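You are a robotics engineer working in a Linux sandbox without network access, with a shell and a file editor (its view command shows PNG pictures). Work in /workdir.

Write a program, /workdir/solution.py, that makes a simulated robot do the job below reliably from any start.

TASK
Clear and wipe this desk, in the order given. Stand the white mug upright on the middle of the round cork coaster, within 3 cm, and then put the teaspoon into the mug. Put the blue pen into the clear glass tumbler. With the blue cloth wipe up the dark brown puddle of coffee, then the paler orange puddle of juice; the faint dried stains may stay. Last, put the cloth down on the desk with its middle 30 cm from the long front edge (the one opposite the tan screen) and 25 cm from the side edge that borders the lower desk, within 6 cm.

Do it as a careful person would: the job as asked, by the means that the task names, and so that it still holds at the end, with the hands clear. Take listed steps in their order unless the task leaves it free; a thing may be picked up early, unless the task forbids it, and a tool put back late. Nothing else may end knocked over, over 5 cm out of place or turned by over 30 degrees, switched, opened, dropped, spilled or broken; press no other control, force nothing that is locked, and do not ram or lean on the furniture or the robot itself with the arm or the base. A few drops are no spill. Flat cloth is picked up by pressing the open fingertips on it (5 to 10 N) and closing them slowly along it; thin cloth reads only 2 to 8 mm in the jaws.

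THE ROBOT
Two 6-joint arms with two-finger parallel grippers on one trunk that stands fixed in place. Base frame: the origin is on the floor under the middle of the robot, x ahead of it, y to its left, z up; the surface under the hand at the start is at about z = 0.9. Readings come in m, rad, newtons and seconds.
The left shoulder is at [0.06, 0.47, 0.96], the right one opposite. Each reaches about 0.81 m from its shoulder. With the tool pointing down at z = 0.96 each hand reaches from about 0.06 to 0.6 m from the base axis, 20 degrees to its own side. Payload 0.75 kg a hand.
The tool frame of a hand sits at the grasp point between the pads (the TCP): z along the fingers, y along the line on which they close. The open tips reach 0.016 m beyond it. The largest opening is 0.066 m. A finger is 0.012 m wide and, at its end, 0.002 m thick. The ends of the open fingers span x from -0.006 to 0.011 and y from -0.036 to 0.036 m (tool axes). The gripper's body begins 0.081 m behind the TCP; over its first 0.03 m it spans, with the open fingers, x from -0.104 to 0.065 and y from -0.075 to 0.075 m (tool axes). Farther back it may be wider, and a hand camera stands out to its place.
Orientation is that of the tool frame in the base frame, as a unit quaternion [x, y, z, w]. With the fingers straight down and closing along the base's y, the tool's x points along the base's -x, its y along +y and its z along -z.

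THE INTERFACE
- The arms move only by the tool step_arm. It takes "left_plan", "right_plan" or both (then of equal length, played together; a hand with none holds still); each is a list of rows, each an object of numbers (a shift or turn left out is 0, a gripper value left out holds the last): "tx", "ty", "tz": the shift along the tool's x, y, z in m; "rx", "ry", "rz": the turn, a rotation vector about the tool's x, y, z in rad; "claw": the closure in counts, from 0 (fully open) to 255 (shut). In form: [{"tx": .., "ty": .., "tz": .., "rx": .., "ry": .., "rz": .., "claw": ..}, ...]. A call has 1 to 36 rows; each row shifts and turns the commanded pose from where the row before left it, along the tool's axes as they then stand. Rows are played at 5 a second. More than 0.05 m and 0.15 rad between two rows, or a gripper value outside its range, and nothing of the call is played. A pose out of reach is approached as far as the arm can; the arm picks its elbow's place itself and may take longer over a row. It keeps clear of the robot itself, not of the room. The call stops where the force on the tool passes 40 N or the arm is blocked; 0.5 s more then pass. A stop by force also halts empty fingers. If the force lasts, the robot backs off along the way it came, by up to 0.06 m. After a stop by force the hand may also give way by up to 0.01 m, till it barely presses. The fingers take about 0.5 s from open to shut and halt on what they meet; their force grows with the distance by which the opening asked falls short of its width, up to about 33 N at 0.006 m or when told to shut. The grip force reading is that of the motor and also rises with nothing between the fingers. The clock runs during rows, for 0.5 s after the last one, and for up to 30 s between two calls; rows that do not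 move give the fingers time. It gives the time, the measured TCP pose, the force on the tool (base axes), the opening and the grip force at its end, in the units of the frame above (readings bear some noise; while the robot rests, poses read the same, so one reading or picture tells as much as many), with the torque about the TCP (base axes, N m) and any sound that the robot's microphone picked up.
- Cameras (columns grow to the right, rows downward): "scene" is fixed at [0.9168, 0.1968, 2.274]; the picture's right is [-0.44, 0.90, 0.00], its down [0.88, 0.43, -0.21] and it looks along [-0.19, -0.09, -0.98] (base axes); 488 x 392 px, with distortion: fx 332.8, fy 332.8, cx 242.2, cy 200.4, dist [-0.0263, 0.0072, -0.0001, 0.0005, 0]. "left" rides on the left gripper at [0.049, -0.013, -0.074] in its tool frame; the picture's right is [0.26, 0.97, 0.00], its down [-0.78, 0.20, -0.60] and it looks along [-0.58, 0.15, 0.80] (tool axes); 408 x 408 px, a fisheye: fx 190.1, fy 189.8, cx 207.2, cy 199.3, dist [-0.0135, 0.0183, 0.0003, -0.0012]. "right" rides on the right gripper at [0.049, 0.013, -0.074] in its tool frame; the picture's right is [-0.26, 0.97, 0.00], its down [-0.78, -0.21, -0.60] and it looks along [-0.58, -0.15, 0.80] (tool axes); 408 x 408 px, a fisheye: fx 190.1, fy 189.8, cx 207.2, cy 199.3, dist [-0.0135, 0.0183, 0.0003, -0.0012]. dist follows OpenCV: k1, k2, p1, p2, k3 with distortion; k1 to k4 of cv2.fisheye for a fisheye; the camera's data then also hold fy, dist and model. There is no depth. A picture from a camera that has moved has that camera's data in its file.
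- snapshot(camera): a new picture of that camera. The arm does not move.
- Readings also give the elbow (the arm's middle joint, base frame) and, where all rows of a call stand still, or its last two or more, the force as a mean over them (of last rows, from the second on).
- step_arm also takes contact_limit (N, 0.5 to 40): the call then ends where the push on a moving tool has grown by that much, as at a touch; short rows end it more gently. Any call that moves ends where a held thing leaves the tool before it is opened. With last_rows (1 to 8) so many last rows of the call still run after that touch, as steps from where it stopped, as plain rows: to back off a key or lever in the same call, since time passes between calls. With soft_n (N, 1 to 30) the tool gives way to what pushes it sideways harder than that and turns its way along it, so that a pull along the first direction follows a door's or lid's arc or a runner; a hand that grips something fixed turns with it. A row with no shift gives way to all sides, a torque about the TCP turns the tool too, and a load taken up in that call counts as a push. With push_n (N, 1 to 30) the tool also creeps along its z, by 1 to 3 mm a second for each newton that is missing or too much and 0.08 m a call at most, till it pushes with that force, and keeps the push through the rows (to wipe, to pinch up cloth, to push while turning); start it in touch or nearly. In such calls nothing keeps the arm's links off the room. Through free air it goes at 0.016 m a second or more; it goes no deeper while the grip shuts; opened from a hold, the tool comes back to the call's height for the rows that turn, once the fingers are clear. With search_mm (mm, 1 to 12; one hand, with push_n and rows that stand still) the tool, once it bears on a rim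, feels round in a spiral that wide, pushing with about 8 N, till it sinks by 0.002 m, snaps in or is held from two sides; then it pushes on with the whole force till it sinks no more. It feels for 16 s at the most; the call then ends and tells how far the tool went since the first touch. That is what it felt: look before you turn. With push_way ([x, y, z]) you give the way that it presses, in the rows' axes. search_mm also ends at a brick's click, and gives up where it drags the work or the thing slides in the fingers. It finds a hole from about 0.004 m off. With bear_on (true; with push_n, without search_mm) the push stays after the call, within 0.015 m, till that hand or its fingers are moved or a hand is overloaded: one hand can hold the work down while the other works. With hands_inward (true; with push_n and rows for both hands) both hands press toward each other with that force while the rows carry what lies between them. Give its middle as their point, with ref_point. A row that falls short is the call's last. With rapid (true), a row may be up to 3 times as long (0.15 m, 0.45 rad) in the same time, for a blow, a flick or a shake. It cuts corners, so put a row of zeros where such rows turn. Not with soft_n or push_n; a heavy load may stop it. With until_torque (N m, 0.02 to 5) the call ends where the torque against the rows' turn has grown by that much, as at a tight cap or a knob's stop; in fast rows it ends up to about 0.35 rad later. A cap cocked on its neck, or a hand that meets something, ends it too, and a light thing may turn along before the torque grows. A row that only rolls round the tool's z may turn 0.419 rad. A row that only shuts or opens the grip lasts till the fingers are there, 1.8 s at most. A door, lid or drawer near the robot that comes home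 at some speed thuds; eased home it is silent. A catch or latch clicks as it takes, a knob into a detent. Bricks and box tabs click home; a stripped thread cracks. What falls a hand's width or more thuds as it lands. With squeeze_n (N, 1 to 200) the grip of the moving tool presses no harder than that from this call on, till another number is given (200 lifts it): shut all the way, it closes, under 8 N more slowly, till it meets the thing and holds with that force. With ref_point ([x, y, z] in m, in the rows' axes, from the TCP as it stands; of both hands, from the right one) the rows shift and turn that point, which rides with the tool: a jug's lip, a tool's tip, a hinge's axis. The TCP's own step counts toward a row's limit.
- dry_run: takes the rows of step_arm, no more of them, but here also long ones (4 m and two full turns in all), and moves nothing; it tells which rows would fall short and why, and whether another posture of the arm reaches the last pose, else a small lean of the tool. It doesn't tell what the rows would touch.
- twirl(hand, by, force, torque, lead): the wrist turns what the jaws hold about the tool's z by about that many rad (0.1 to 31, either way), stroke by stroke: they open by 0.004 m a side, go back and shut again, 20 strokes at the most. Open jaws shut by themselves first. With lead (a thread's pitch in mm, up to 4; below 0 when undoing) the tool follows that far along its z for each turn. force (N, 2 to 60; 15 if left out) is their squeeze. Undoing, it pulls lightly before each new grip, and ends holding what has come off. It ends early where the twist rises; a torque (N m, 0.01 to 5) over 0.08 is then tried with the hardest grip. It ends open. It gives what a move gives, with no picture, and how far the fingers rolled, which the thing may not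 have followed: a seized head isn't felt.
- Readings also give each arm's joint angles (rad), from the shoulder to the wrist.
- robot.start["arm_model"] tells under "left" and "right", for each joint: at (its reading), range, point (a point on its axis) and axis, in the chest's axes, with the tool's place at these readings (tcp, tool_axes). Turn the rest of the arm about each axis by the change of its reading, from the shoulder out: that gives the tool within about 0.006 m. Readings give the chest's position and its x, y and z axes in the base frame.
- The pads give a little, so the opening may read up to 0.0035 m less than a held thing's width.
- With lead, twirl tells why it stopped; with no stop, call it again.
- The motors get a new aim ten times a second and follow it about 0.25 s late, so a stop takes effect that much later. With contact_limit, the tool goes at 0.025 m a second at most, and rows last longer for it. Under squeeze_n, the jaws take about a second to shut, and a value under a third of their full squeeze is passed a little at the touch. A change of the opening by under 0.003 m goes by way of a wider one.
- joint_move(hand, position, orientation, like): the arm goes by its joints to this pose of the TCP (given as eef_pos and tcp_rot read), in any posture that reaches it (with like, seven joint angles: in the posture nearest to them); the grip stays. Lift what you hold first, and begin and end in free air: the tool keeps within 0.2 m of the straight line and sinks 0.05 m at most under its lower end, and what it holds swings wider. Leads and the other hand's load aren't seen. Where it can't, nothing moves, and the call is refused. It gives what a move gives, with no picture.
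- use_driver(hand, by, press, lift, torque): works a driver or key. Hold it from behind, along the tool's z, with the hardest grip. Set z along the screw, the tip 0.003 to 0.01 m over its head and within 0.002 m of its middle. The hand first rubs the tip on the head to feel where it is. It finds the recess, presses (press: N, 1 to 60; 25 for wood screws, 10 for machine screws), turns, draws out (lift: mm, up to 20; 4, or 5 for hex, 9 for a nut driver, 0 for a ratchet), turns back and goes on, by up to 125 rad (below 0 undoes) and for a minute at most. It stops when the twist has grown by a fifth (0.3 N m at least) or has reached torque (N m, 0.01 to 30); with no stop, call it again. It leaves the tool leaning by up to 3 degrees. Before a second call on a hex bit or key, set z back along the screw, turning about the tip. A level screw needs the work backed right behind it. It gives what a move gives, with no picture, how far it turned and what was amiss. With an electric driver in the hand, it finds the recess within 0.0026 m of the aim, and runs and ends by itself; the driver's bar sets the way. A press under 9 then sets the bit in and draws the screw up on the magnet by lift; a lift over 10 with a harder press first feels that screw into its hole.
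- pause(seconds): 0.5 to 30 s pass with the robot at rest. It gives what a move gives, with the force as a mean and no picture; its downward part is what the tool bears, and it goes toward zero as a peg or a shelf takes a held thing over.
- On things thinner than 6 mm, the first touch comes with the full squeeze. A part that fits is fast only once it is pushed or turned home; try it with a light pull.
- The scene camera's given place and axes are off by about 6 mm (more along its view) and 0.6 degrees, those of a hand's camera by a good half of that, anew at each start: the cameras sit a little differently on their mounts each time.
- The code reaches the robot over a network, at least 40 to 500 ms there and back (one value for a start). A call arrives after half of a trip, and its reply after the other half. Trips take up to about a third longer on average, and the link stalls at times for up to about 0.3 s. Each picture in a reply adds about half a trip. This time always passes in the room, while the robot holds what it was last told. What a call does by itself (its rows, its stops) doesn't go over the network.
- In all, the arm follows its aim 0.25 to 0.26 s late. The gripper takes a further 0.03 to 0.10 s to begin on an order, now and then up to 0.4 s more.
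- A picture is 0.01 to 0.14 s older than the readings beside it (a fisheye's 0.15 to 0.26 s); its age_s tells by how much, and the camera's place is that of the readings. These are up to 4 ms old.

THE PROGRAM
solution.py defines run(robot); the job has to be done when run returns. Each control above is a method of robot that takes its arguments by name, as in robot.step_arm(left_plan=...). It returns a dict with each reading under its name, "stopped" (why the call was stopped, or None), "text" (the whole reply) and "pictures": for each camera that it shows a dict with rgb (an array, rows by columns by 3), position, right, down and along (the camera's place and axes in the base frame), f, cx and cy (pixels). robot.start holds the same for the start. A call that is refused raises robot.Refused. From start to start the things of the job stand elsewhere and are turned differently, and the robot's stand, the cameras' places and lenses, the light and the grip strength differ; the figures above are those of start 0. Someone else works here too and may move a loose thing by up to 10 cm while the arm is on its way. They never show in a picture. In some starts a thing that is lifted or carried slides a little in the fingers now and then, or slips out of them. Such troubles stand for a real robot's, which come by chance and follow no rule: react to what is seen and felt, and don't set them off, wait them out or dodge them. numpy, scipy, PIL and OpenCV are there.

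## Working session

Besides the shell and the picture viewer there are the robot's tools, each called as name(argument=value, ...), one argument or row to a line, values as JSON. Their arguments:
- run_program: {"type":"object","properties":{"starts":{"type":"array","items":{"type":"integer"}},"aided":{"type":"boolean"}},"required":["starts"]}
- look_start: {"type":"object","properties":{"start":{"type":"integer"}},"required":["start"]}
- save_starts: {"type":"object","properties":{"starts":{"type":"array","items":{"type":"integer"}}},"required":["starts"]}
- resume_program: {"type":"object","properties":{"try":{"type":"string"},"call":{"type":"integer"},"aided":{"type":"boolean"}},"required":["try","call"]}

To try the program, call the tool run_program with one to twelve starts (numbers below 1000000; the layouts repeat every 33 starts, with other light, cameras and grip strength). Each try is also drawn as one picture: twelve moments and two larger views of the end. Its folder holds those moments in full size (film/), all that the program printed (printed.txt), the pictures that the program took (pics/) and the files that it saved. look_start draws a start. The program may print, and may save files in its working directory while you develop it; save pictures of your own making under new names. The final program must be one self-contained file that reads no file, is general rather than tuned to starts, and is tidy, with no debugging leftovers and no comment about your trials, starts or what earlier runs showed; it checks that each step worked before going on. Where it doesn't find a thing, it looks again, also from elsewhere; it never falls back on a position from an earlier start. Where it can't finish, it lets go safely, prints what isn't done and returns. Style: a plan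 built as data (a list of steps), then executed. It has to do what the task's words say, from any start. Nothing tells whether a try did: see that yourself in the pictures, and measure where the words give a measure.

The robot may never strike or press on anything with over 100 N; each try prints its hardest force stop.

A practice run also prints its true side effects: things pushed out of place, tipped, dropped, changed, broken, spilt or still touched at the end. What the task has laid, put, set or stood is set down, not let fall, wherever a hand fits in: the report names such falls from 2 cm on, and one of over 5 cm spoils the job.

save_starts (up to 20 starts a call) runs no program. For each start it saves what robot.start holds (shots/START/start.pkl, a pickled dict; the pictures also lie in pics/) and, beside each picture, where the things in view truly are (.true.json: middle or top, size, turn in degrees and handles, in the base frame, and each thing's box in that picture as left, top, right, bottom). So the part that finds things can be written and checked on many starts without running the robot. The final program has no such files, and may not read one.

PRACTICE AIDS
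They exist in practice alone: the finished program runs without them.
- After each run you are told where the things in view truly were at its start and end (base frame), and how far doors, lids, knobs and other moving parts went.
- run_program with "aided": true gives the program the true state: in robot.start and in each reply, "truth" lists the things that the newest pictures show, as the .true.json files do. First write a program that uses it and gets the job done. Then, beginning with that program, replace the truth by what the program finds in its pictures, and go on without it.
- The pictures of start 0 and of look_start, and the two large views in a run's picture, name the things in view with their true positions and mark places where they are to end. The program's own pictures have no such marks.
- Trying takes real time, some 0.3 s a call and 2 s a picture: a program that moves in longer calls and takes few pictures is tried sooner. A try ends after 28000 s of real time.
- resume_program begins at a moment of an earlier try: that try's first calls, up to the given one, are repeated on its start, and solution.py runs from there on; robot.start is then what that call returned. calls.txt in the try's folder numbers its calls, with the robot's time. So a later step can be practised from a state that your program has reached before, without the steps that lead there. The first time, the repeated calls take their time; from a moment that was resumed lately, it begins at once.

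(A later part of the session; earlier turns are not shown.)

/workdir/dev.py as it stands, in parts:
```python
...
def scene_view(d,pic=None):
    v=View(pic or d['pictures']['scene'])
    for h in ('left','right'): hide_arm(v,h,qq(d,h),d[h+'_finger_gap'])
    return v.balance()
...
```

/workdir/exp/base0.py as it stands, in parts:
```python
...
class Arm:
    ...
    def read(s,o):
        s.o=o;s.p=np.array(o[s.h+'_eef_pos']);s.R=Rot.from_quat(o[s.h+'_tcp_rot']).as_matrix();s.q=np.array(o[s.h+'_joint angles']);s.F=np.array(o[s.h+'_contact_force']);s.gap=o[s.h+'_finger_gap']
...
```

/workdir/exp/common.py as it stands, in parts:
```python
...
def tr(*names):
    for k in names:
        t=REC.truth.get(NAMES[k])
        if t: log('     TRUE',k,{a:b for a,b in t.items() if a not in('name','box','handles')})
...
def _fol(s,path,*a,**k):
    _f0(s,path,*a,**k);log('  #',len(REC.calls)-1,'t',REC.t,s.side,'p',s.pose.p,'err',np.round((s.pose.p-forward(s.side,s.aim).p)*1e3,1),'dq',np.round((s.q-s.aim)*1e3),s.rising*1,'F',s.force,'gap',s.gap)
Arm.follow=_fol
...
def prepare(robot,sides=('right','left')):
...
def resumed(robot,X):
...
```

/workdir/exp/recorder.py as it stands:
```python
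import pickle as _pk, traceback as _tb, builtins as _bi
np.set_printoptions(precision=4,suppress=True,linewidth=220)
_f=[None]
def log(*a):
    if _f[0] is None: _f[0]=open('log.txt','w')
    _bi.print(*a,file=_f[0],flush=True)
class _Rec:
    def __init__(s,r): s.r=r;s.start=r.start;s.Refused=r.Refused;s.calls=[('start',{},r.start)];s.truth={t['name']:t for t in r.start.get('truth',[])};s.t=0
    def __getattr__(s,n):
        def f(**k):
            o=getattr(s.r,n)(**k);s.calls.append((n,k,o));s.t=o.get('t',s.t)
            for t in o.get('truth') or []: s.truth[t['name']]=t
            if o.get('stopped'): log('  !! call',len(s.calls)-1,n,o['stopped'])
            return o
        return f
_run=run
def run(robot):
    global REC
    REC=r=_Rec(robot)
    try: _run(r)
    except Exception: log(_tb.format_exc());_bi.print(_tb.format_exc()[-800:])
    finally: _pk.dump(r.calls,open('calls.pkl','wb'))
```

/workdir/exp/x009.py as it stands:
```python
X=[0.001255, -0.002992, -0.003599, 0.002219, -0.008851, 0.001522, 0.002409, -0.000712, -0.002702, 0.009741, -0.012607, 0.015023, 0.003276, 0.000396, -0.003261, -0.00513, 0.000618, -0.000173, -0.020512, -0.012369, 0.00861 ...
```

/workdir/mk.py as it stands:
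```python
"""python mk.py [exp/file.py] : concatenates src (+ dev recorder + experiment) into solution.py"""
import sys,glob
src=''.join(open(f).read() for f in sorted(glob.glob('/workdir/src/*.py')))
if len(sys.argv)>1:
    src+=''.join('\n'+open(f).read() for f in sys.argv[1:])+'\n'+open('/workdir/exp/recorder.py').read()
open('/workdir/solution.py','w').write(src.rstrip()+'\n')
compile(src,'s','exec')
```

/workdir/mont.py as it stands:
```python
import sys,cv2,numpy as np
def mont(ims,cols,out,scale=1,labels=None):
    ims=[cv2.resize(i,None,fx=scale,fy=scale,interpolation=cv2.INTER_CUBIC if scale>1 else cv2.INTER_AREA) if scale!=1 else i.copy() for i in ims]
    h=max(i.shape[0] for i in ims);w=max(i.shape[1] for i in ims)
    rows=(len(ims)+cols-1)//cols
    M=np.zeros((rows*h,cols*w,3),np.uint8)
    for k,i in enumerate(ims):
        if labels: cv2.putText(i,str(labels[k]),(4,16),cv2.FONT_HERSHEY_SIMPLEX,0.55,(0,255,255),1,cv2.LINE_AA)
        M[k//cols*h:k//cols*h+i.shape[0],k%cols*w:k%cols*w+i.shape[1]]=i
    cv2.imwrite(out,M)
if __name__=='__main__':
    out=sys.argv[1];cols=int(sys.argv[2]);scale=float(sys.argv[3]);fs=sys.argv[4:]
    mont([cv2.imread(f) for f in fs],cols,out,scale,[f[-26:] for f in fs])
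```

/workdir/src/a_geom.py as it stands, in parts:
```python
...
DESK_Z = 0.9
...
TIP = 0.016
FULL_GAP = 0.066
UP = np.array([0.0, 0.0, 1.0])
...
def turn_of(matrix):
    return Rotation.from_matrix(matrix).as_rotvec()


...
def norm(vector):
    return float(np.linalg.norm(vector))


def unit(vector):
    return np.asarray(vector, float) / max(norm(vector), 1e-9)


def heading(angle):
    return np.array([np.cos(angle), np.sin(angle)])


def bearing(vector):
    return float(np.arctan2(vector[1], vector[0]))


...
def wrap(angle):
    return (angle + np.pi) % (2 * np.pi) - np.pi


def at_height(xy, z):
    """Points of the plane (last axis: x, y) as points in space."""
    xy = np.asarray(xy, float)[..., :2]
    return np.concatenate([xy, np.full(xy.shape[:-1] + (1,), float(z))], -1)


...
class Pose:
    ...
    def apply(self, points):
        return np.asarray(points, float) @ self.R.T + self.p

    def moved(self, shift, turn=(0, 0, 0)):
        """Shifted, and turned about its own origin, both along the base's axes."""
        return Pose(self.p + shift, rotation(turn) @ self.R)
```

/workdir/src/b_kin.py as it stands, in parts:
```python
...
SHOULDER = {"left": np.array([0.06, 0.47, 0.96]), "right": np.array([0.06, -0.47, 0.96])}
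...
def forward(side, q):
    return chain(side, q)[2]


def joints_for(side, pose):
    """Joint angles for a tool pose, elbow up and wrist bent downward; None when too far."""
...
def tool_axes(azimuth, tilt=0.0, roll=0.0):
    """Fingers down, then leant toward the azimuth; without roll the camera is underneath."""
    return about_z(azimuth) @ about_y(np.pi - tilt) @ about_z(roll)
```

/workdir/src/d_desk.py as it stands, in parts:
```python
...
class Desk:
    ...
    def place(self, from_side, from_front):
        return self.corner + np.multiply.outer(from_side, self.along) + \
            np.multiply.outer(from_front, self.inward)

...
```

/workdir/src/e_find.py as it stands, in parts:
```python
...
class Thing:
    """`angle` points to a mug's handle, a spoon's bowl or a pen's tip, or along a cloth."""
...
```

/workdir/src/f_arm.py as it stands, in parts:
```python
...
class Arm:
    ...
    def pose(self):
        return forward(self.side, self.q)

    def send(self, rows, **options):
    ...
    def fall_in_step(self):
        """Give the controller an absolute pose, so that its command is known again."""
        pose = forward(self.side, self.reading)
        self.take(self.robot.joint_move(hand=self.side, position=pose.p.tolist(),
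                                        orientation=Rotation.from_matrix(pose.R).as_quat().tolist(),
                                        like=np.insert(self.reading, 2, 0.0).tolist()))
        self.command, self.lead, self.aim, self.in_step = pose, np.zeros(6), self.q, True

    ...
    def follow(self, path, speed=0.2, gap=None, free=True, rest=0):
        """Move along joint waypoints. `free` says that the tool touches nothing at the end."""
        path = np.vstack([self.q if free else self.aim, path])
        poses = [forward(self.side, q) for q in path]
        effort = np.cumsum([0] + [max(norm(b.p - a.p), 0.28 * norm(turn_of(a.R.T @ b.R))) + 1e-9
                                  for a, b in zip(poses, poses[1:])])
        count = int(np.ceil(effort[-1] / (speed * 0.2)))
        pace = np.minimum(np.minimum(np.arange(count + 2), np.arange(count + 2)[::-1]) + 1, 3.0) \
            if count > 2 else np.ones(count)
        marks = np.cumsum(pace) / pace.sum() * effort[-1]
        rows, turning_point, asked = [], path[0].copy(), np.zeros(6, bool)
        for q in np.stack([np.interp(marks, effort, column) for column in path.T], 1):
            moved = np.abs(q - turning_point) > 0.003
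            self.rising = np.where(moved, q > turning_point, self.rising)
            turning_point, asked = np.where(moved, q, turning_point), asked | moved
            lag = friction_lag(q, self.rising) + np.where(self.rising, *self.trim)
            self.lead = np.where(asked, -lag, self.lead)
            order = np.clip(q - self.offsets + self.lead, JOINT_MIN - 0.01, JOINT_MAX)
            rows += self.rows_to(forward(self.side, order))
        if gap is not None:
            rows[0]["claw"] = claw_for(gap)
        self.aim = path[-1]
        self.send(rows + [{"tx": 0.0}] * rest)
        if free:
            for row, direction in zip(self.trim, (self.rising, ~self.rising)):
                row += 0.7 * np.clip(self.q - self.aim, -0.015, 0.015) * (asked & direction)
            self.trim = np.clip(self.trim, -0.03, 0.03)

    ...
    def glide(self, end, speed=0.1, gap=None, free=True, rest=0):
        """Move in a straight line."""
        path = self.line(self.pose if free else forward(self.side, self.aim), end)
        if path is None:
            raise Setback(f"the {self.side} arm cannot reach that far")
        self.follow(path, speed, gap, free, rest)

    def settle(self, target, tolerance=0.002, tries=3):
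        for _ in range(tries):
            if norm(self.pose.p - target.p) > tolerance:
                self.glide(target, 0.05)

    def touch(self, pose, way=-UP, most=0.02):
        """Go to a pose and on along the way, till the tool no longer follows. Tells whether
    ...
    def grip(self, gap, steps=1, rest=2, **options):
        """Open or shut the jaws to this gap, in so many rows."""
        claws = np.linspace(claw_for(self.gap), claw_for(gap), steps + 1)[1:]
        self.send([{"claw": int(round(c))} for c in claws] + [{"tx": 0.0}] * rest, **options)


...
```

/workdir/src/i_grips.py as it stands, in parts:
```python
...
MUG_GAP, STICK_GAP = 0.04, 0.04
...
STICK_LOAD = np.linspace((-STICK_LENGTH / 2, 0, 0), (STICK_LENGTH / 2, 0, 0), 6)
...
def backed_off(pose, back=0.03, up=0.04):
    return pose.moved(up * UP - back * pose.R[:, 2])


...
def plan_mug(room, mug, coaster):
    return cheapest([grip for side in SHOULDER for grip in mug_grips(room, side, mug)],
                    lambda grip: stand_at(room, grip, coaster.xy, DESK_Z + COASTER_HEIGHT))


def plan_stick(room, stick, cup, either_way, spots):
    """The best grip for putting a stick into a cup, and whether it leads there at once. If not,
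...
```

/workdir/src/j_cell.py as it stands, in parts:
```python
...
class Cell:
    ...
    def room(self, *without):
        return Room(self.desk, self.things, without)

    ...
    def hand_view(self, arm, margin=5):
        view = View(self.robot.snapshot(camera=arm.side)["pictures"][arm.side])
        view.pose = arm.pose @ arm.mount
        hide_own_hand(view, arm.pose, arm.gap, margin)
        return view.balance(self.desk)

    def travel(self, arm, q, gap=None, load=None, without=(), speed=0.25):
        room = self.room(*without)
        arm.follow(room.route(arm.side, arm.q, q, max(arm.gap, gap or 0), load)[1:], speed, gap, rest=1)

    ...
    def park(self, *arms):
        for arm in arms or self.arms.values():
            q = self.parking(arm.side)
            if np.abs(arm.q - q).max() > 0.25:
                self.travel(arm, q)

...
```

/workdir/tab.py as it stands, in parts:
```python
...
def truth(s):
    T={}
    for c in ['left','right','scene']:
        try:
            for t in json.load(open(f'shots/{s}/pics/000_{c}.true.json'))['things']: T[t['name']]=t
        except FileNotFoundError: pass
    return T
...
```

```bash
cd /workdir; R=$(ls -t runs | head -1); cat runs/$R/log.txt | cut -c1-200
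```

```text
Desk(corner=array([ 0.0985, -0.2378]), along=array([0.7098, 0.7044]), corner_seen=True)
0.0109
  # 7 t 211.2 left p [0.532  0.1306 0.9151] err [-1.3 -0.2 -6.2] dq [ 2. 10. -0. -5.  3.  4.] [1 0 0 0 1 1] F [ 1.8 -1.1 -7.6] gap 0.0109
     TRUE pen {'centre': [0.571, 0.094, 0.905], 'size': [0.142, 0.012, 0.01], 'yaw': -45.0, 'tilt': 2, 'foot_top_z': [0.899, 0.912]}
  # 8 t 213.1 left p [0.5314 0.1308 0.9201] err [-1.8 -0.  -8.2] dq [ 2. 13.  0. -4.  6.  1.] [1 0 0 0 1 1] F [ 1.9 -1.8 -9.6] gap 0.0109
     TRUE pen {'centre': [0.57, 0.094, 0.91], 'size': [0.142, 0.012, 0.01], 'yaw': -45.0, 'tilt': 2, 'foot_top_z': [0.904, 0.917]}
  !! call 9 step_arm stopped in row 5 (left hand): the held thing left the tool; the commanded pose is now the measured one
the left arm stopped: stopped in row 5 (left hand): the held thing left the tool; the commanded pose is now the measured one
     TRUE pen {'centre': [0.569, 0.094, 0.905], 'size': [0.142, 0.012, 0.01], 'yaw': -44.0, 'tilt': 0, 'foot_top_z': [0.9, 0.91]}
```

```bash
cd /workdir; cat > exp/e4.py <<'E'
def shot(cell,arm,*n,scene=True):
    v=cell.hand_view(arm)
    if scene: cell.scene_view()
    tr(*n);return v
def run(robot):
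    cell=resumed(robot,X);arm=cell.arms['left'];P=arm.pose;F=cell.things
    try: arm.glide(P.moved(0.04*UP),0.05);tr('pen')
    except Setback as e: log(e);arm.fall_in_step()
    arm.grip(0.04);arm.glide(backed_off(P))
    t=REC.truth['pen'];F['pen']=Thing(np.array(t['centre'][:2]),np.radians(t['yaw']));F['tumbler']=Thing(np.array([0.616,0.161]));F['mug']=Thing(np.array([0.607,-0.088]),-1.0,filled=True);F.pop('spoon',None)
    k,cup='pen','tumbler'
    try:
        g,direct=plan_stick(cell.room(k),F[k],F[cup],k=='pen',[]);log('PLAN',k,g.side,g.cost,direct)
        cell.travel(arm,joints_for(g.side,backed_off(g.grasp)),g.gap)
        near=g.grasp.moved(0.012*UP);arm.glide(near,0.06);arm.settle(near)
        log('touch',arm.touch(g.grasp))
        arm.grip(0,4);tr(k)
        arm.glide(backed_off(g.grasp),0.06);shot(cell,arm,k)
        load=g.held.apply(STICK_LOAD);log('expect',(arm.pose@g.held).p)
        cell.travel(arm,joints_for(g.side,g.delivery[0]),load=load,without=(k,),speed=0.15);arm.settle(g.delivery[0],0.003);shot(cell,arm,k,cup);log('expect',(arm.pose@g.held).p)
        way=unit(g.delivery[1].p-g.delivery[0].p)
        arm.glide(g.delivery[1].moved(-0.012*way),0.05);log('touch',arm.touch(g.delivery[1],way));shot(cell,arm,k,cup,scene=False);log('expect',(arm.pose@g.held).p)
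        arm.grip(0.03,4)
        arm.glide(backed_off(g.delivery[1],0.05,0.02),0.06);shot(cell,arm,k,cup)
        F.pop(k);F[cup].filled=True
    except Setback as e: log(e);arm.fall_in_step()
    cell.park();cell.scene_view()
    arm=cell.arms['right'];c=F['cloth'];log(c.xy,c.angle,c.area,F['coffee'].xy,F['juice'].xy)
    a=c.angle if abs(wrap(c.angle-0.4))<np.pi/2 else c.angle+np.pi
    G=Pose(at_height(c.xy,DESK_Z+TIP),tool_axes(a))
    cell.travel(arm,joints_for('right',G.moved(0.09*UP)),FULL_GAP);shot(cell,arm,'cloth',scene=False)
    for z in (0.04,0.03,0.025,0.02,0.015,0.01,0.005,0.0): arm.glide(G.moved(z*UP),0.04,free=z>0.035,rest=2)
    shot(cell,arm,'cloth',scene=False)
    arm.send([{'tx':0.0}]*8,push_n=6);log('pushed',arm.pose.p,arm.force)
    arm.grip(0,10,push_n=6);shot(cell,arm,'cloth',scene=False)
    arm.fall_in_step();log('step',arm.pose.p,arm.force);P=arm.pose
    for z in (0.02,0.04,0.07): arm.glide(P.moved(z*UP),0.04);shot(cell,arm,'cloth')
E
python mk.py exp/common.py exp/x009.py exp/e4.py
```

```text
(no output)
```

resume_program(
  try="009_start0",
  call=101,
  aided=true,
)

```text
start 0: the program ran to its end; ended at 304 s after 58 calls; force stops 0; side effects: blue cloth is still touched; blue cloth was laid on the spill, not wiped over it; picture: runs/011_start0/film.png
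truly, at the start (base frame, m): mug middle [0.38, -0.101, 0.947], turned -45.0 degrees; coaster middle [0.61, -0.099, 0.903], turned -141.0 degrees; teaspoon middle [0.443, 0.03, 0.907], turned -83.0 degrees; pen middle [0.57, 0.092, 0.905], turned -45.0 degrees; tumbler middle [0.616, 0.161, 0.946], turned -164.0 degrees; blue microfibre cloth middle [0.372, -0.322, 0.909], its own corners [[0.486, -0.306, 0.903], [0.461, -0.317, 0.925], [0.458, -0.321, 0.928], [0.485, -0.307, 0.901]], 14% lying open; left desk top top [0.891, -0.184, 0.9], turned -135.0 degrees
truly, at the end (base frame, m): mug middle [0.617, -0.104, 0.953], turned -60.0 degrees; coaster middle [0.61, -0.099, 0.903], turned -141.0 degrees; teaspoon middle [0.584, -0.081, 0.978], turned -29.0 degrees; pen middle [0.624, 0.17, 0.968], turned -144.0 degrees; tumbler middle [0.616, 0.161, 0.946], turned -164.0 degrees; blue microfibre cloth middle [0.372, -0.324, 0.974], its own corners [[0.454, -0.318, 0.919], [0.448, -0.329, 0.966], [0.446, -0.329, 0.969], [0.45, -0.318, 0.913]], 9% lying open; left desk top top [0.891, -0.184, 0.9], turned -135.0 degrees
```

```bash
cd /workdir; R=$(ls -t runs | head -1); cat runs/$R/log.txt | cut -c1-330;  python mont.py v/a.png 5 0.85 $(ls runs/$R/pics/*{left,right}.png | sort | tail -10)
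```

```text
Desk(corner=array([ 0.0985, -0.2378]), along=array([0.7098, 0.7044]), corner_seen=True)
  # 7 t 211.9 left p [0.5316 0.1296 0.9432] err [ -2.   -1.1 -11.3] dq [  2.  17.   6.  10.  -3. -11.] [1 0 0 0 1 1] F [ 2.3 -1.6 -9.8] gap 0.0109
     TRUE pen {'centre': [0.57, 0.093, 0.932], 'size': [0.142, 0.012, 0.01], 'yaw': -45.0, 'tilt': 2, 'foot_top_z': [0.925, 0.939]}
  # 8 t 213.6 left grip (0.04,) p [0.5329 0.131  0.9447] gap 0.0399
  # 9 t 214.8 left p [0.5185 0.1423 0.9734] err [-1.8 -1.8 -4.5] dq [ 6.  7.  1. -8.  1. 10.] [0 0 1 1 1 0] F [ 14.3 -10.1  -2.2] gap 0.0399
PLAN pen left 0.9053697154490785 True
  # 11 t 224.7 left p [0.5205 0.144  0.9771] err [ 0.7  2.2 -4.7] dq [ -3.   7.   0.  -4.   4. -18.] [1 1 0 0 1 0] F [-11.9   8.4  -2.1] gap 0.0399
  # 12 t 227.0 left p [0.5335 0.1304 0.9279] err [ 0.1  1.2 -2.3] dq [-3.  3.  2.  7.  0. -1.] [1 1 0 1 0 0] F [-11.8   7.9   2.3] gap 0.0399
  # 13 t 228.2 left p [0.5347 0.1302 0.9279] err [ 1.3  1.1 -2.3] dq [-3.  6. -3.  1.  1. -6.] [1 1 0 0 0 0] F [-14.5  11.   -0.3] gap 0.0399
  # 14 t 229.2 left p [0.5332 0.1301 0.9267] err [-0.2  0.9 -3.4] dq [ 0.  4.  4. -5. -4.  9.] [1 0 1 0 0 1] F [ 17.3 -10.4  -4. ] gap 0.0399
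  # 15 t 230.5 left p [0.5327 0.1288 0.931 ] err [-0.6 -0.3  0.9] dq [ 0. -3.  4.  8. -4. -3.] [1 0 0 1 1 0] F [ 3.5 -1.4 -8. ] gap 0.0399
  # 16 t 232.3 left p [0.534  0.1291 0.9187] err [ 0.7 -0.1  0.6] dq [ 0.  2. -5. -5.  5. 10.] [1 1 1 1 0 0] F [-0.1  0.2  8.3] gap 0.0398
  # 17 t 233.4 left p [0.5345 0.1289 0.9188] err [ 1.2 -0.3  4.6] dq [ 0. -4. -9. -8.  9. 13.] [1 1 1 1 0 0] F [-2.   1.7 10.5] gap 0.0398
touch True
  # 18 t 235.7 left grip (0, 4) p [0.5328 0.1251 0.9188] gap 0.0099
     TRUE pen {'centre': [0.57, 0.093, 0.905], 'size': [0.142, 0.012, 0.01], 'yaw': -41.0, 'tilt': 16, 'foot_top_z': [0.899, 0.912]}
  # 19 t 238.1 left p [0.5218 0.1453 0.9824] err [2.  3.5 0.6] dq [-5. -2.  0. -9.  1.  5.] [0 0 0 0 1 1] F [ 1.  -1.8 -8.9] gap 0.0099
     TRUE pen {'centre': [0.559, 0.113, 0.97], 'size': [0.142, 0.012, 0.01], 'yaw': -41.0, 'tilt': 16, 'foot_top_z': [0.963, 0.977]}
expect [0.5587 0.1114 0.9692]
  # 22 t 246.2 left p [0.6018 0.1632 1.135 ] err [-1.4 -0.7 -0.7] dq [ 2. -2.  4.  2.  1.  5.] [1 1 0 0 1 0] F [-14.1   9.4  -6.2] gap 0.0099
     TRUE pen {'centre': [0.614, 0.164, 1.083], 'size': [0.142, 0.012, 0.01], 'yaw': -89.0, 'tilt': 90, 'foot_top_z': [1.012, 1.154]}
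     TRUE tumbler {'centre': [0.616, 0.161, 0.946], 'size': [0.08, 0.078, 0.092], 'yaw': -164.0, 'tilt': 0, 'foot_top_z': [0.9, 0.992]}
expect [0.6144 0.1601 1.0848]
  # 25 t 250.5 left p [0.6023 0.1617 1.0392] err [-0.8 -2.3 -1.5] dq [ 3.  1.  3.  1. -7.  0.] [1 1 1 0 0 1] F [ 1.7 -1.2  5.8] gap 0.0099
  # 26 t 252.4 left p [0.6042 0.1619 1.0359] err [ 1.  -2.1  7.3] dq [  3.  -3. -11.  -6.  -0.  -5.] [1 1 1 0 0 1] F [ 6.5 -4.2 11.3] gap 0.0098
  # 27 t 253.5 left p [0.6049 0.161  1.036 ] err [ 1.7 -2.9 11.4] dq [  3.  -6. -15.  -7.  -4.  -9.] [1 1 1 0 0 1] F [ 8.8 -6.8 13.4] gap 0.0097
touch True
     TRUE pen {'centre': [0.615, 0.162, 0.983], 'size': [0.142, 0.012, 0.01], 'yaw': -154.0, 'tilt': 89, 'foot_top_z': [0.912, 1.054]}
     TRUE tumbler {'centre': [0.616, 0.161, 0.946], 'size': [0.08, 0.078, 0.092], 'yaw': -164.0, 'tilt': 0, 'foot_top_z': [0.9, 0.992]}
expect [0.619  0.1579 0.9863]
  # 29 t 257.2 left grip (0.03, 4) p [0.6057 0.1624 1.0361] gap 0.0296
  # 30 t 259.6 left p [0.565  0.1735 1.0781] err [ 0.2  0.6 -1.3] dq [-1. -0.  5. -5. -4.  3.] [1 0 1 1 1 0] F [ 15.2 -10.5   0.4] gap 0.0296
     TRUE pen {'centre': [0.624, 0.17, 0.968], 'size': [0.142, 0.012, 0.01], 'yaw': -144.0, 'tilt': 60, 'foot_top_z': [0.907, 1.029]}
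     TRUE tumbler {'centre': [0.616, 0.161, 0.946], 'size': [0.08, 0.078, 0.092], 'yaw': -164.0, 'tilt': 0, 'foot_top_z': [0.9, 0.992]}
  # 33 t 268.7 left p [0.2198 0.4015 1.2282] err [-2.4  0.   3.2] dq [ 7. -8. -7. -2.  1.  3.] [0 0 1 1 1 1] F [ 5.7 -5.1  9.7] gap 0.0296
[ 0.3657 -0.3218] 0.5848662926794947 0.016996875 [ 0.3087 -0.1825] [ 0.1821 -0.2388]
  # 35 t 271.9 right p [ 0.3644 -0.322   1.0019] err [-1.3 -0.2 -4.1] dq [ -1.   1.  13.   4. -11.  -3.] [1 1 1 1 0 0] F [-0.6 -0.2  4.6] gap 0.0657
     TRUE cloth {'centre': [0.372, -0.322, 0.909], 'corners': [[0.486, -0.306, 0.903], [0.43, -0.227, 0.904], [0.273, -0.331, 0.91], [0.318, -0.416, 0.905]], 'top_z': 0.931, 'own_corners': [[0.486, -0.306, 0.903], [0.461, -0.317, 0.925], [0.458, -0.321, 0.928], [0.485, -0.307, 0.901]], 'lies_open': 0.14}
  # 37 t 275.4 right p [ 0.3665 -0.3227  0.9563] err [ 0.8 -0.8  0.3] dq [-1.  1. -3. -4.  2. -2.] [1 1 1 0 0 1] F [ 1.54 -0.27  6.27] gap 0.0657
  # 38 t 277.0 right p [ 0.3667 -0.3226  0.9451] err [ 1.  -0.8 -0.9] dq [-1.  3. -1. -4. -2. -0.] [1 1 1 0 0 1] F [ 1.19 -0.21  5.9 ] gap 0.0657
  # 39 t 278.5 right p [ 0.366  -0.3222  0.9403] err [ 0.3 -0.3 -0.7] dq [ 1.  3. -1. -4.  1.  4.] [1 1 1 0 0 1] F [ 1.88 -0.27  6.04] gap 0.0657
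  # 40 t 280.0 right p [ 0.3664 -0.3223  0.9354] err [ 0.7 -0.5 -0.6] dq [ 1.  3. -2. -6.  1.  4.] [1 1 1 0 0 1] F [1.55 0.43 6.29] gap 0.0657
  # 41 t 281.4 right p [ 0.3658 -0.3219  0.9305] err [ 0.1 -0.1 -0.5] dq [ 3.  1.  0. -6. -1.  7.] [1 1 1 0 0 1] F [ 0.82 -0.45  6.42] gap 0.0658
  # 42 t 282.9 right p [ 0.3665 -0.3215  0.9281] err [0.8 0.3 2.1] dq [ 3. -3. -4. -6.  3.  9.] [1 1 1 0 0 1] F [ 1.07  0.29 10.1 ] gap 0.0658
  # 43 t 284.4 right p [ 0.367  -0.3213  0.9258] err [1.3 0.6 4.8] dq [ 3. -8. -7. -6.  7. 12.] [1 1 1 0 0 1] F [ 0.89  0.31 16.38] gap 0.0658
  # 44 t 285.8 right p [ 0.369  -0.3207  0.9256] err [3.3 1.2 9.6] dq [  3. -16. -15.  -8.  11.  12.] [1 1 1 0 0 1] F [ 2.27  1.03 26.19] gap 0.0658
     TRUE cloth {'centre': [0.374, -0.32, 0.908], 'corners': [[0.487, -0.305, 0.903], [0.429, -0.227, 0.903], [0.277, -0.327, 0.911], [0.32, -0.412, 0.911]], 'top_z': 0.925, 'own_corners': [[0.487, -0.305, 0.903], [0.46, -0.319, 0.924], [0.458, -0.322, 0.925], [0.485, -0.306, 0.901]], 'lies_open': 0.14}
pushed [ 0.3678 -0.3213  0.9265] [-0.41 -0.3  12.96]
  # 47 t 292.5 right grip (0, 10) p [ 0.3677 -0.3228  0.9274] gap 0.0171
     TRUE cloth {'centre': [0.372, -0.321, 0.914], 'corners': [[0.477, -0.307, 0.903], [0.423, -0.235, 0.905], [0.285, -0.32, 0.909], [0.322, -0.406, 0.909]], 'top_z': 0.938, 'own_corners': [[0.477, -0.307, 0.903], [0.45, -0.323, 0.922], [0.447, -0.327, 0.925], [0.476, -0.308, 0.901]], 'lies_open': 0.1}
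step [ 0.3675 -0.3233  0.9274] [-0.6 -0.9  9.6]
  # 50 t 296.1 right p [ 0.3663 -0.3243  0.9417] err [-1.2 -1.  -5.7] dq [-0. 13.  4. -2. -1. -5.] [1 0 0 0 1 1] F [ 0.1  1.  -9.6] gap 0.0158
     TRUE cloth {'centre': [0.371, -0.323, 0.923], 'corners': [[0.473, -0.308, 0.903], [0.42, -0.239, 0.905], [0.285, -0.325, 0.913], [0.325, -0.406, 0.912]], 'top_z': 0.953, 'own_corners': [[0.473, -0.308, 0.903], [0.448, -0.32, 0.912], [0.446, -0.322, 0.914], [0.471, -0.309, 0.901]], 'lies_open': 0.09}
  # 53 t 299.3 right p [ 0.3674 -0.3238  0.9662] err [-0.1 -0.5 -1.1] dq [-0.  1.  3. -2. -3. -1.] [1 0 0 0 1 1] F [ 2.2 -0.3 -8.8] gap 0.0157
     TRUE cloth {'centre': [0.373, -0.323, 0.944], 'corners': [[0.466, -0.317, 0.915], [0.43, -0.248, 0.915], [0.287, -0.324, 0.935], [0.331, -0.404, 0.94]], 'top_z': 0.977, 'own_corners': [[0.465, -0.316, 0.903], [0.449, -0.327, 0.935], [0.446, -0.327, 0.938], [0.464, -0.317, 0.901]], 'lies_open': 0.09}
  # 56 t 302.5 right p [ 0.3671 -0.3233  0.9965] err [-0.4  0.  -0.9] dq [ 2. -1.  4. -3. -4. -0.] [1 0 0 0 1 1] F [ 0.8  0.2 -9.2] gap 0.0157
     TRUE cloth {'centre': [0.372, -0.324, 0.974], 'corners': [[0.461, -0.321, 0.938], [0.431, -0.249, 0.95], [0.287, -0.324, 0.965], [0.331, -0.404, 0.971]], 'top_z': 1.008, 'own_corners': [[0.454, -0.318, 0.919], [0.448, -0.329, 0.965], [0.446, -0.329, 0.969], [0.45, -0.318, 0.913]], 'lies_open': 0.09}
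```

View /workdir/v/a.png

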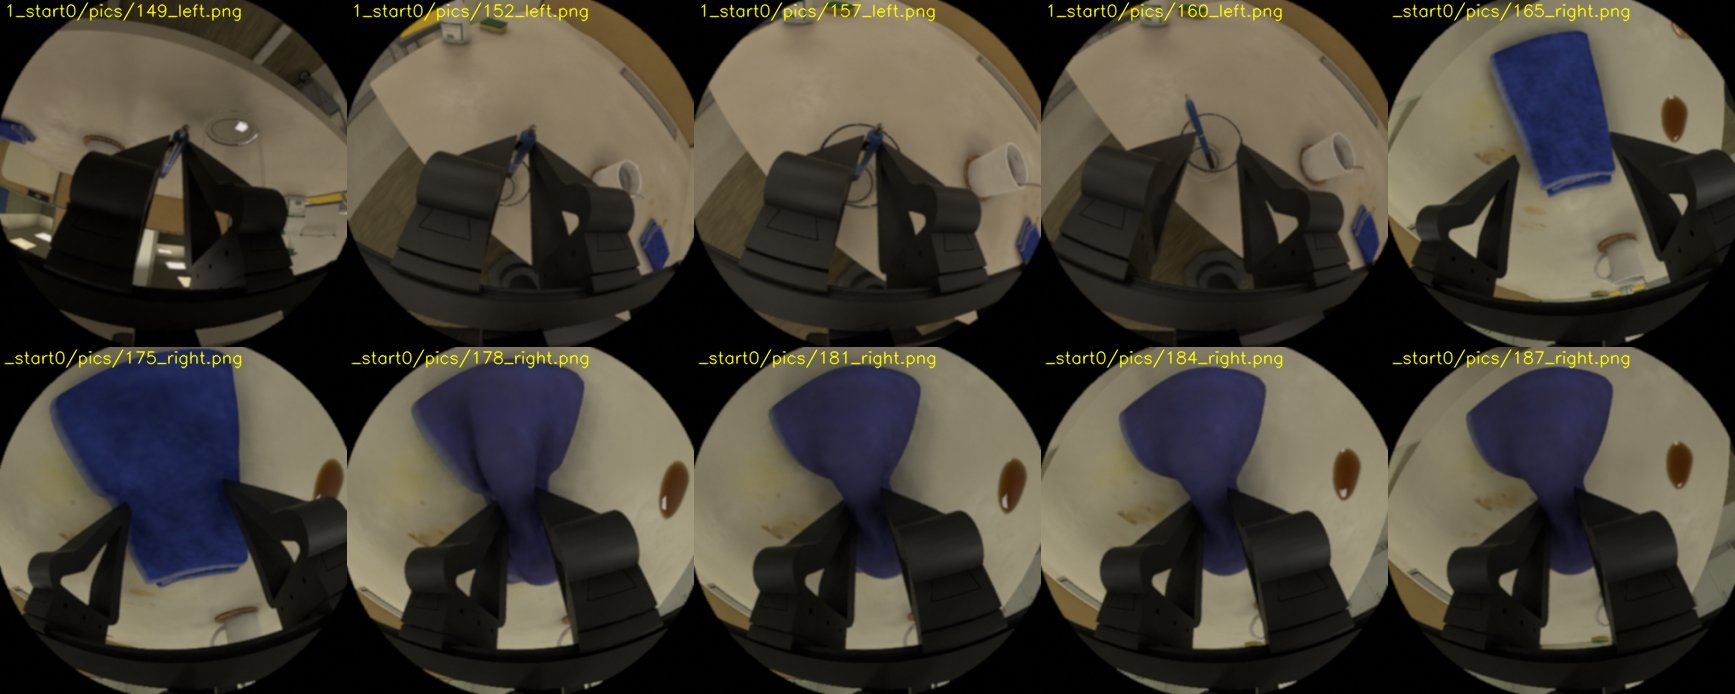

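```bash
cd /workdir; python - <<'E'
s=open('src/f_arm.py').read()
s=s.replace("0.28 * norm(turn_of(a.R.T @ b.R))","0.33 * norm(turn_of(a.R.T @ b.R))")
open('src/f_arm.py','w').write(s)
s=open('src/j_cell.py').read()
s=s.replace("speed=0.25","speed=0.22")
open('src/j_cell.py','w').write(s)
s=open('exp/common.py').read()
s=s.replace("'t',REC.t,","'t',REC.t,'w',int(_time.time()-_w0),")
s="import time as _time\n_w0=_time.time()\n"+s
open('exp/common.py','w').write(s)
E
cat > exp/e5.py <<'E'
def shot(cell,arm,*n,scene=True):
    v=cell.hand_view(arm)
    if scene: cell.scene_view()
    tr(*n);return v
def run(robot):
    log('W0',_w0)
    cell=prepare(robot,('right',));F=cell.things
    g=plan_mug(cell.room('mug'),F['mug'],F['coaster']);arm=cell.arms[g.side];log('MUG',g.cost)
    cell.travel(arm,joints_for(g.side,backed_off(g.grasp)),g.gap);shot(cell,arm,'mug',scene=False)
    arm.glide(g.grasp,0.06)
    arm.grip(0,4);tr('mug')
    up=g.grasp.moved(0.035*UP);arm.glide(up,0.05);tr('mug')
    arm.glide(g.delivery[0].moved(0.005*UP),0.08);shot(cell,arm,'mug','coaster',scene=False)
    log('touch',arm.touch(g.delivery[1]))
    arm.grip(MUG_GAP,4);arm.glide(backed_off(g.delivery[1]),0.06);shot(cell,arm,'mug','coaster',scene=False)
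    M=g.delivery[1]@g.held;F['mug']=Thing(M.p[:2],bearing(M.R[:,0]))
    c=F['cloth'];log(c.xy,c.angle,c.area,F['coffee'].xy,F['juice'].xy)
    a=c.angle if abs(wrap(c.angle-0.4))<np.pi/2 else c.angle+np.pi
    G=Pose(at_height(c.xy,DESK_Z+TIP),tool_axes(a))
    cell.travel(arm,joints_for('right',G.moved(0.07*UP)),FULL_GAP)
    arm.glide(G.moved(0.025*UP),0.05);log(arm.touch(G.moved(0.015*UP)))
    arm.grip(0,10);shot(cell,arm,'cloth',scene=False);P=arm.pose
    arm.glide(P.moved(0.06*UP),0.05)
    S=SHOULDER['right'][:2]
    a2=bearing(F['coffee'].xy-F['juice'].xy)-np.pi/2
    for name in ('coffee','juice'):
        w=F[name];r=norm(w.xy-S);b=bearing(w.xy-S)
        def at(dr,ds,z): return Pose(at_height(S+(r+dr)*heading(b+ds/r),z),tool_axes(a2+ds/r))
        for dr in (0,0.015,-0.015) if name=='coffee' else (0,):
            arm.glide(at(dr,-0.035,P.p[2]+0.06),0.12)
            arm.glide(at(dr,-0.035,P.p[2]+0.015),0.05);log(arm.touch(at(dr,-0.035,P.p[2]+0.005)));z=forward('right',arm.aim).p[2]
            arm.follow([joints_for('right',at(dr,s,z)) for s in np.linspace(-0.035,0.035,8)],0.05,free=False)
            shot(cell,arm,'cloth',scene=False)
            arm.glide(at(dr,0.035,P.p[2]+0.07),0.08)
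            arm.glide(Pose(at_height(cell.desk.place(0.2,0.27),1.03),tool_axes(a2)),0.15);shot(cell,arm,'cloth')
    Gl=Pose(at_height(cell.desk.place(0.25,0.3),P.p[2]+0.005),tool_axes(a2))
    arm.glide(Gl.moved(0.07*UP));arm.glide(Gl,0.05);arm.grip(FULL_GAP,6);tr('cloth');arm.glide(Gl.moved(0.09*UP),0.06);shot(cell,arm,'cloth',scene=False)
    cell.park();cell.scene_view();tr('cloth')
E
python mk.py exp/common.py exp/e5.py
```

```text
(no output)
```

run_program(
  starts=[0,1,27],
  aided=true,
)

```text
start 0: the program ran to its end; ended at 80 s after 37 calls; force stops 0; side effects: blue cloth is still touched; blue cloth was laid on the spill, not wiped over it; picture: runs/012_start0/film.png
truly, at the start (base frame, m): mug middle [0.38, -0.101, 0.947], turned -45.0 degrees; coaster middle [0.61, -0.099, 0.903], turned -141.0 degrees; teaspoon middle [0.443, 0.03, 0.907], turned -83.0 degrees; pen middle [0.57, 0.092, 0.905], turned -45.0 degrees; tumbler middle [0.616, 0.161, 0.946], turned -164.0 degrees; blue microfibre cloth middle [0.372, -0.322, 0.909], its own corners [[0.486, -0.306, 0.903], [0.461, -0.317, 0.925], [0.458, -0.321, 0.928], [0.485, -0.307, 0.901]], 14% lying open; left desk top top [0.891, -0.184, 0.9], turned -135.0 degrees
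truly, at the end (base frame, m): mug middle [0.617, -0.096, 0.953], turned -43.0 degrees; coaster middle [0.613, -0.098, 0.903], turned -140.0 degrees; teaspoon middle [0.443, 0.03, 0.907], turned -83.0 degrees; pen middle [0.57, 0.092, 0.905], turned -45.0 degrees; tumbler middle [0.616, 0.161, 0.946], turned -164.0 degrees; blue microfibre cloth middle [0.372, -0.32, 0.911], its own corners [[0.482, -0.305, 0.903], [0.455, -0.318, 0.921], [0.453, -0.321, 0.923], [0.48, -0.306, 0.901]], 12% lying open; left desk top top [0.891, -0.184, 0.9], turned -135.0 degrees
File "solution.py", line 1453, in run
    arm.grip(0,10);shot(cell,arm,'cloth',scene=False);P=arm.pose
    ~~~~~~~~^^^^^^
  File "solution.py", line 1409, in _grip
    _g0(s,*a,**k);log('  #',len(REC.calls)-1,'t',REC.t,'w',int(_time.time()-_w0),s.side,'grip',a,'p',s.pose.p,'gap',s.gap)
    ~~~^^^^^^^^^^
  File "solution.py", line 856, in grip
    self.send([{"claw": int(round(c))} for c in claws] + [{"tx": 0.0}] * rest, **options)
    ~~~~~~~~~^^^^^^^^^^^^^^^^^^^^^^^^^^^^^^^^^^^^^^^^^^^^^^^^^^^^^^^^^^^^^^^^^^^^^^^^^^^^
  File "solution.py", line 775, in send
    raise Setback(f"the {self.side} arm stopped: {reply['stopped'] or 'out of reach'}")
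<run_path>.Setback: the right arm stopped: stopped in row 4 (right hand): the held thing left the tool; the commanded pose is now the measured one

start 1: the program ran to its end; ended at 192 s after 94 calls; force stops 0; side effects: none; picture: runs/012_start1/film.png
truly, at the start (base frame, m): mug middle [0.377, -0.083, 0.947], turned -45.0 degrees; coaster middle [0.53, -0.126, 0.903], turned 25.0 degrees; teaspoon middle [0.48, -0.005, 0.907], turned -140.0 degrees; pen middle [0.649, 0.065, 0.905], turned 76.0 degrees; tumbler middle [0.536, 0.154, 0.946], turned -136.0 degrees; blue microfibre cloth middle [0.372, -0.322, 0.909], its own corners [[0.486, -0.306, 0.903], [0.461, -0.317, 0.925], [0.458, -0.321, 0.928], [0.485, -0.307, 0.901]], 14% lying open; left desk top top [0.891, -0.184, 0.9], turned -135.0 degrees
truly, at the end (base frame, m): mug middle [0.298, -0.071, 0.947], turned -52.0 degrees; coaster middle [0.53, -0.126, 0.903], turned 25.0 degrees; teaspoon middle [0.48, -0.005, 0.907], turned -140.0 degrees; pen middle [0.649, 0.065, 0.905], turned 76.0 degrees; tumbler middle [0.536, 0.154, 0.946], turned -136.0 degrees; blue microfibre cloth middle [0.489, -0.276, 0.919], its own corners [[0.446, -0.343, 0.901], [0.463, -0.351, 0.921], [0.464, -0.349, 0.924], [0.504, -0.351, 0.901]], 10% lying open; left desk top top [0.891, -0.184, 0.9], turned -135.0 degrees

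start 27: the program ran to its end; ended at 152 s after 91 calls; force stops 0; side effects: none; picture: runs/012_start27/film.png
truly, at the start (base frame, m): mug middle [0.416, -0.115, 0.947], turned -45.0 degrees; coaster middle [0.6, -0.047, 0.903], turned -42.0 degrees; teaspoon middle [0.47, 0.015, 0.907], turned -139.0 degrees; pen middle [0.548, 0.094, 0.905], turned -42.0 degrees; tumbler middle [0.627, 0.193, 0.946], turned 160.0 degrees; blue microfibre cloth middle [0.372, -0.322, 0.909], its own corners [[0.486, -0.306, 0.903], [0.461, -0.317, 0.925], [0.458, -0.321, 0.928], [0.485, -0.307, 0.901]], 14% lying open; left desk top top [0.891, -0.184, 0.9], turned -135.0 degrees
truly, at the end (base frame, m): mug middle [0.613, -0.04, 0.953], turned -20.0 degrees; coaster middle [0.6, -0.048, 0.903], turned -41.0 degrees; teaspoon middle [0.47, 0.015, 0.907], turned -139.0 degrees; pen middle [0.548, 0.094, 0.905], turned -42.0 degrees; tumbler middle [0.627, 0.193, 0.946], turned 160.0 degrees; blue microfibre cloth middle [0.486, -0.272, 0.919], its own corners [[0.466, -0.336, 0.901], [0.454, -0.343, 0.922], [0.457, -0.345, 0.925], [0.476, -0.341, 0.901]], 10% lying open; left desk top top [0.891, -0.184, 0.9], turned -135.0 degrees
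```

```bash
cd /workdir; for R in $(ls -t runs | head -3); do head -1 runs/$R/log.txt; grep ' w ' runs/$R/log.txt | tail -1 | cut -c1-40; done; R=$(ls -td runs/*start0 | head -1); cat $R/log.txt | cut -c1-190
```

```text
W0 1797956703.2694695
  # 93 t 191.7 w 1472 right p [ 0.2223 -
W0 1797956703.2670102
  # 90 t 151.4 w 1112 right p [ 0.22   -
W0 1797956703.2664258
  # 36 t 77.1 w 140 right p [ 0.3677 -0.
W0 1797956703.2664258
  # 3 t 5.6 w 6 left p [0.2244 0.4022 1.2214] err [ 2.2  0.8 -3.6] dq [-11.   4.  11.   2.  -5.  -5.] [1 0 0 1 1 1] F [ 4.   0.9 -7.8] gap 0.0662
  # 4 t 8.1 w 9 right p [ 0.2237 -0.3998  1.2216] err [ 1.5  1.6 -3.4] dq [ 7.  7.  8. -2. -2.  7.] [0 0 1 1 1 0] F [ 5.3  5.1 12.2] gap 0.0663
 mug [-20.9  -1.7] coaster [-19.8  -1.8] spoon [-20.3  -5.8] pen [-17.3  -1.3] tumbler [-16.8  -1.8] cloth [-24.8  -3. ]
  # 6 t 13.9 w 18 right p [ 0.3623 -0.314   1.0968] err [ 1.8 -2.1 -1.8] dq [-5.  4.  0. -4. -1. -0.] [0 1 1 1 0 1] F [0.  0.6 6.3] gap 0.0663
  # 8 t 17.0 w 23 right p [ 0.3485 -0.1456  1.1579] err [ 1.8 -0.8 -3.5] dq [-4.  5.  3. -0.  1. -2.] [1 1 0 0 1 1] F [ -9.7 -12.  -11.7] gap 0.0663
  # 10 t 22.2 w 29 right p [ 0.1673 -0.2247  1.0912] err [-0.1  1.2 -0.3] dq [-4.  3. -3.  6. -5. -6.] [1 0 1 0 0 0] F [-0.6  9.8  7.3] gap 0.0663
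  # 12 t 27.4 w 36 right p [0.2438 0.0058 1.0887] err [ 1.4 -0.3 -1.4] dq [-4. -1.  5.  2. -5. -0.] [0 1 0 0 1 0] F [ -3.3 -20.   -7.2] gap 0.0663
  # 14 t 32.3 w 42 right p [ 0.4148 -0.3142  1.1888] err [-0.4  0.1 -1.7] dq [ 2. -3.  9. -6. -5. -4.] [0 0 0 1 1 1] F [-0.3  0.7 -8.2] gap 0.0663
  # 16 t 35.5 w 47 right p [ 0.2796 -0.2121  1.1402] err [ 0.1 -1.5 -2.6] dq [-1.  2.  1. -6.  8. -6.] [1 0 1 0 0 0] F [9.6 5.2 8. ] gap 0.0663
miss 0.001421916242977386 6 [-0.8763 -0.8532  0.6068  2.807   0.1946  3.7883]
 mug [-1.8  3.3] coaster [-4.7  3.2] spoon [-5.2 -2. ] pen [-0.7 -0.3] tumbler [-4.2  1.7] cloth [-6.   2.7]
  # 18 t 41.9 w 55 right p [ 0.222  -0.4023  1.2249] err [-0.2 -0.9 -0.2] dq [-8. -3.  3.  4. -2. -4.] [0 0 0 0 1 1] F [ 0.7  1.2 -7.6] gap 0.0663
X [0.002815, 0.00089, -0.003149, 0.003514, -0.006456, 0.006457, 0.0, 0.0, 0.0, 0.0, 0.0, 0.0, 0.0, 0.0, 0.0, 0.0, 0.0, 0.0, -0.015294, -0.01489, 0.01059, 0.048992, 0.003396, 0.066118, 0.0047
MUG 0.48252488350184053
  # 19 t 45.6 w 59 right p [ 0.3235 -0.075   1.0499] err [-1.1  2.1  1.3] dq [ 7.  1. -3. -9. -2. 17.] [1 1 1 0 0 1] F [0.8 1.3 6.2] gap 0.04
     TRUE mug {'centre': [0.38, -0.101, 0.947], 'size': [0.116, 0.078, 0.095], 'yaw': -45.0, 'tilt': 0, 'foot_top_z': [0.9, 0.995]}
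  # 21 t 48.7 w 64 right p [ 0.3339 -0.0608  0.9844] err [-1.8  0.5 -1.3] dq [  6.   0.   4. -14.  -3.  12.] [0 1 1 0 0 0] F [1.2 1.6 7. ] gap 0.04
  # 22 t 51.5 w 68 right grip (0, 4) p [ 0.3356 -0.0612  0.9835] gap 0.0096
     TRUE mug {'centre': [0.373, -0.103, 0.948], 'size': [0.116, 0.078, 0.095], 'yaw': -51.0, 'tilt': 0, 'foot_top_z': [0.9, 0.995]}
  # 23 t 53.5 w 71 right p [ 0.334  -0.0594  1.0106] err [ -1.7   1.9 -10.1] dq [ 3. 21. -3.  8.  9. -5.] [0 0 0 1 1 0] F [  0.7   1.7 -12.6] gap 0.0079
     TRUE mug {'centre': [0.377, -0.096, 0.972], 'size': [0.116, 0.078, 0.095], 'yaw': -44.0, 'tilt': 4, 'foot_top_z': [0.92, 1.024]}
  # 24 t 58.0 w 76 right p [ 0.5807 -0.0612  1.0149] err [-0.4  0.4 -6.8] dq [-0.  7.  5.  4. -1. -2.] [0 1 0 0 1 1] F [-23.  -17.   -9.9] gap 0.0078
     TRUE mug {'centre': [0.614, -0.107, 0.974], 'size': [0.116, 0.078, 0.095], 'yaw': -59.0, 'tilt': 5, 'foot_top_z': [0.921, 1.026]}
     TRUE coaster {'centre': [0.61, -0.099, 0.903], 'size': [0.1, 0.1, 0.006], 'yaw': -141.0, 'tilt': 0, 'foot_top_z': [0.9, 0.906]}
  # 26 t 61.0 w 85 right p [ 0.5822 -0.0606  0.9937] err [1.1 0.9 2. ] dq [-0.  2. -7.  1. -2. -4.] [0 1 1 0 0 0] F [12.7 11.2 15.4] gap 0.0076
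  # 27 t 62.1 w 87 right p [ 0.5825 -0.0604  0.9932] err [1.5 1.1 5.5] dq [-0. -2. -8.  1. -4. -7.] [0 1 1 0 0 0] F [13. 11. 16.] gap 0.0076
touch True
  # 28 t 64.2 w 91 right grip (0.04, 4) p [ 0.5809 -0.06    0.9897] gap 0.0404
  # 29 t 66.7 w 95 right p [ 0.5669 -0.0742  1.0551] err [ 0.7 -0.3  0.4] dq [ -1.  -4.   8.  -1. -12.  -5.] [0 0 0 0 1 1] F [ 1.3  1.7 -7.5] gap 0.0405
     TRUE mug {'centre': [0.617, -0.096, 0.953], 'size': [0.116, 0.078, 0.095], 'yaw': -43.0, 'tilt': 0, 'foot_top_z': [0.906, 1.001]}
     TRUE coaster {'centre': [0.613, -0.098, 0.903], 'size': [0.1, 0.1, 0.006], 'yaw': -140.0, 'tilt': 0, 'foot_top_z': [0.9, 0.906]}
[ 0.366  -0.3193] 0.5899184905200275 0.016984375 [ 0.3078 -0.1806] [ 0.1817 -0.237 ]
  # 31 t 70.3 w 101 right p [ 0.3641 -0.3209  0.9859] err [-1.9 -1.6 -0.1] dq [-0. -5.  6. -3.  3. -6.] [0 0 1 0 1 0] F [12.   6.9  0.4] gap 0.0659
  # 32 t 72.7 w 106 right p [ 0.3676 -0.3185  0.9439] err [1.6 0.8 2.9] dq [-0. -8. -1. -0. -7.  1.] [0 1 1 1 0 1] F [0.8 0.8 6.5] gap 0.0659
  # 33 t 73.9 w 113 right p [ 0.3667 -0.3189  0.9325] err [0.7 0.3 1.5] dq [-0. -2. -2. -0.  0.  8.] [0 1 1 1 0 1] F [1.7 1.4 6.7] gap 0.0659
  # 34 t 75.0 w 120 right p [ 0.3667 -0.3189  0.9292] err [0.7 0.3 2.2] dq [-0. -4. -3. -0.  2.  8.] [0 1 1 1 0 1] F [1.2 1.6 7.5] gap 0.0656
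  # 35 t 76.0 w 129 right p [ 0.3673 -0.3186  0.9274] err [1.4 0.7 4.4] dq [-0. -7. -7. -0.  6.  8.] [0 1 1 1 0 1] F [ 1.2  0.4 11.5] gap 0.0657
  # 36 t 77.1 w 140 right p [ 0.3677 -0.3185  0.9261] err [1.7 0.8 7.1] dq [ -0. -13. -10.  -0.   9.  13.] [0 1 1 1 0 1] F [ 3.2  0.2 18.4] gap 0.0657
True
  !! call 37 step_arm stopped in row 4 (right hand): the held thing left the tool; the commanded pose is now the measured one
Traceback (most recent call last):
  File "solution.py", line 1490, in run
    try: _run(r)
         ~~~~^^^
  File "solution.py", line 1453, in run
    arm.grip(0,10);shot(cell,arm,'cloth',scene=False);P=arm.pose
    ~~~~~~~~^^^^^^
  File "solution.py", line 1409, in _grip
    _g0(s,*a,**k);log('  #',len(REC.calls)-1,'t',REC.t,'w',int(_time.time()-_w0),s.side,'grip',a,'p',s.pose.p,'gap',s.gap)
    ~~~^^^^^^^^^^
  File "solution.py", line 856, in grip
    self.send([{"claw": int(round(c))} for c in claws] + [{"tx": 0.0}] * rest, **options)
    ~~~~~~~~~^^^^^^^^^^^^^^^^^^^^^^^^^^^^^^^^^^^^^^^^^^^^^^^^^^^^^^^^^^^^^^^^^^^^^^^^^^^^
  File "solution.py", line 775, in send
    raise Setback(f"the {self.side} arm stopped: {reply['stopped'] or 'out of reach'}")
<run_path>.Setback: the right arm stopped: stopped in row 4 (right hand): the held thing left the tool; the commanded pose is now the measured one
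```

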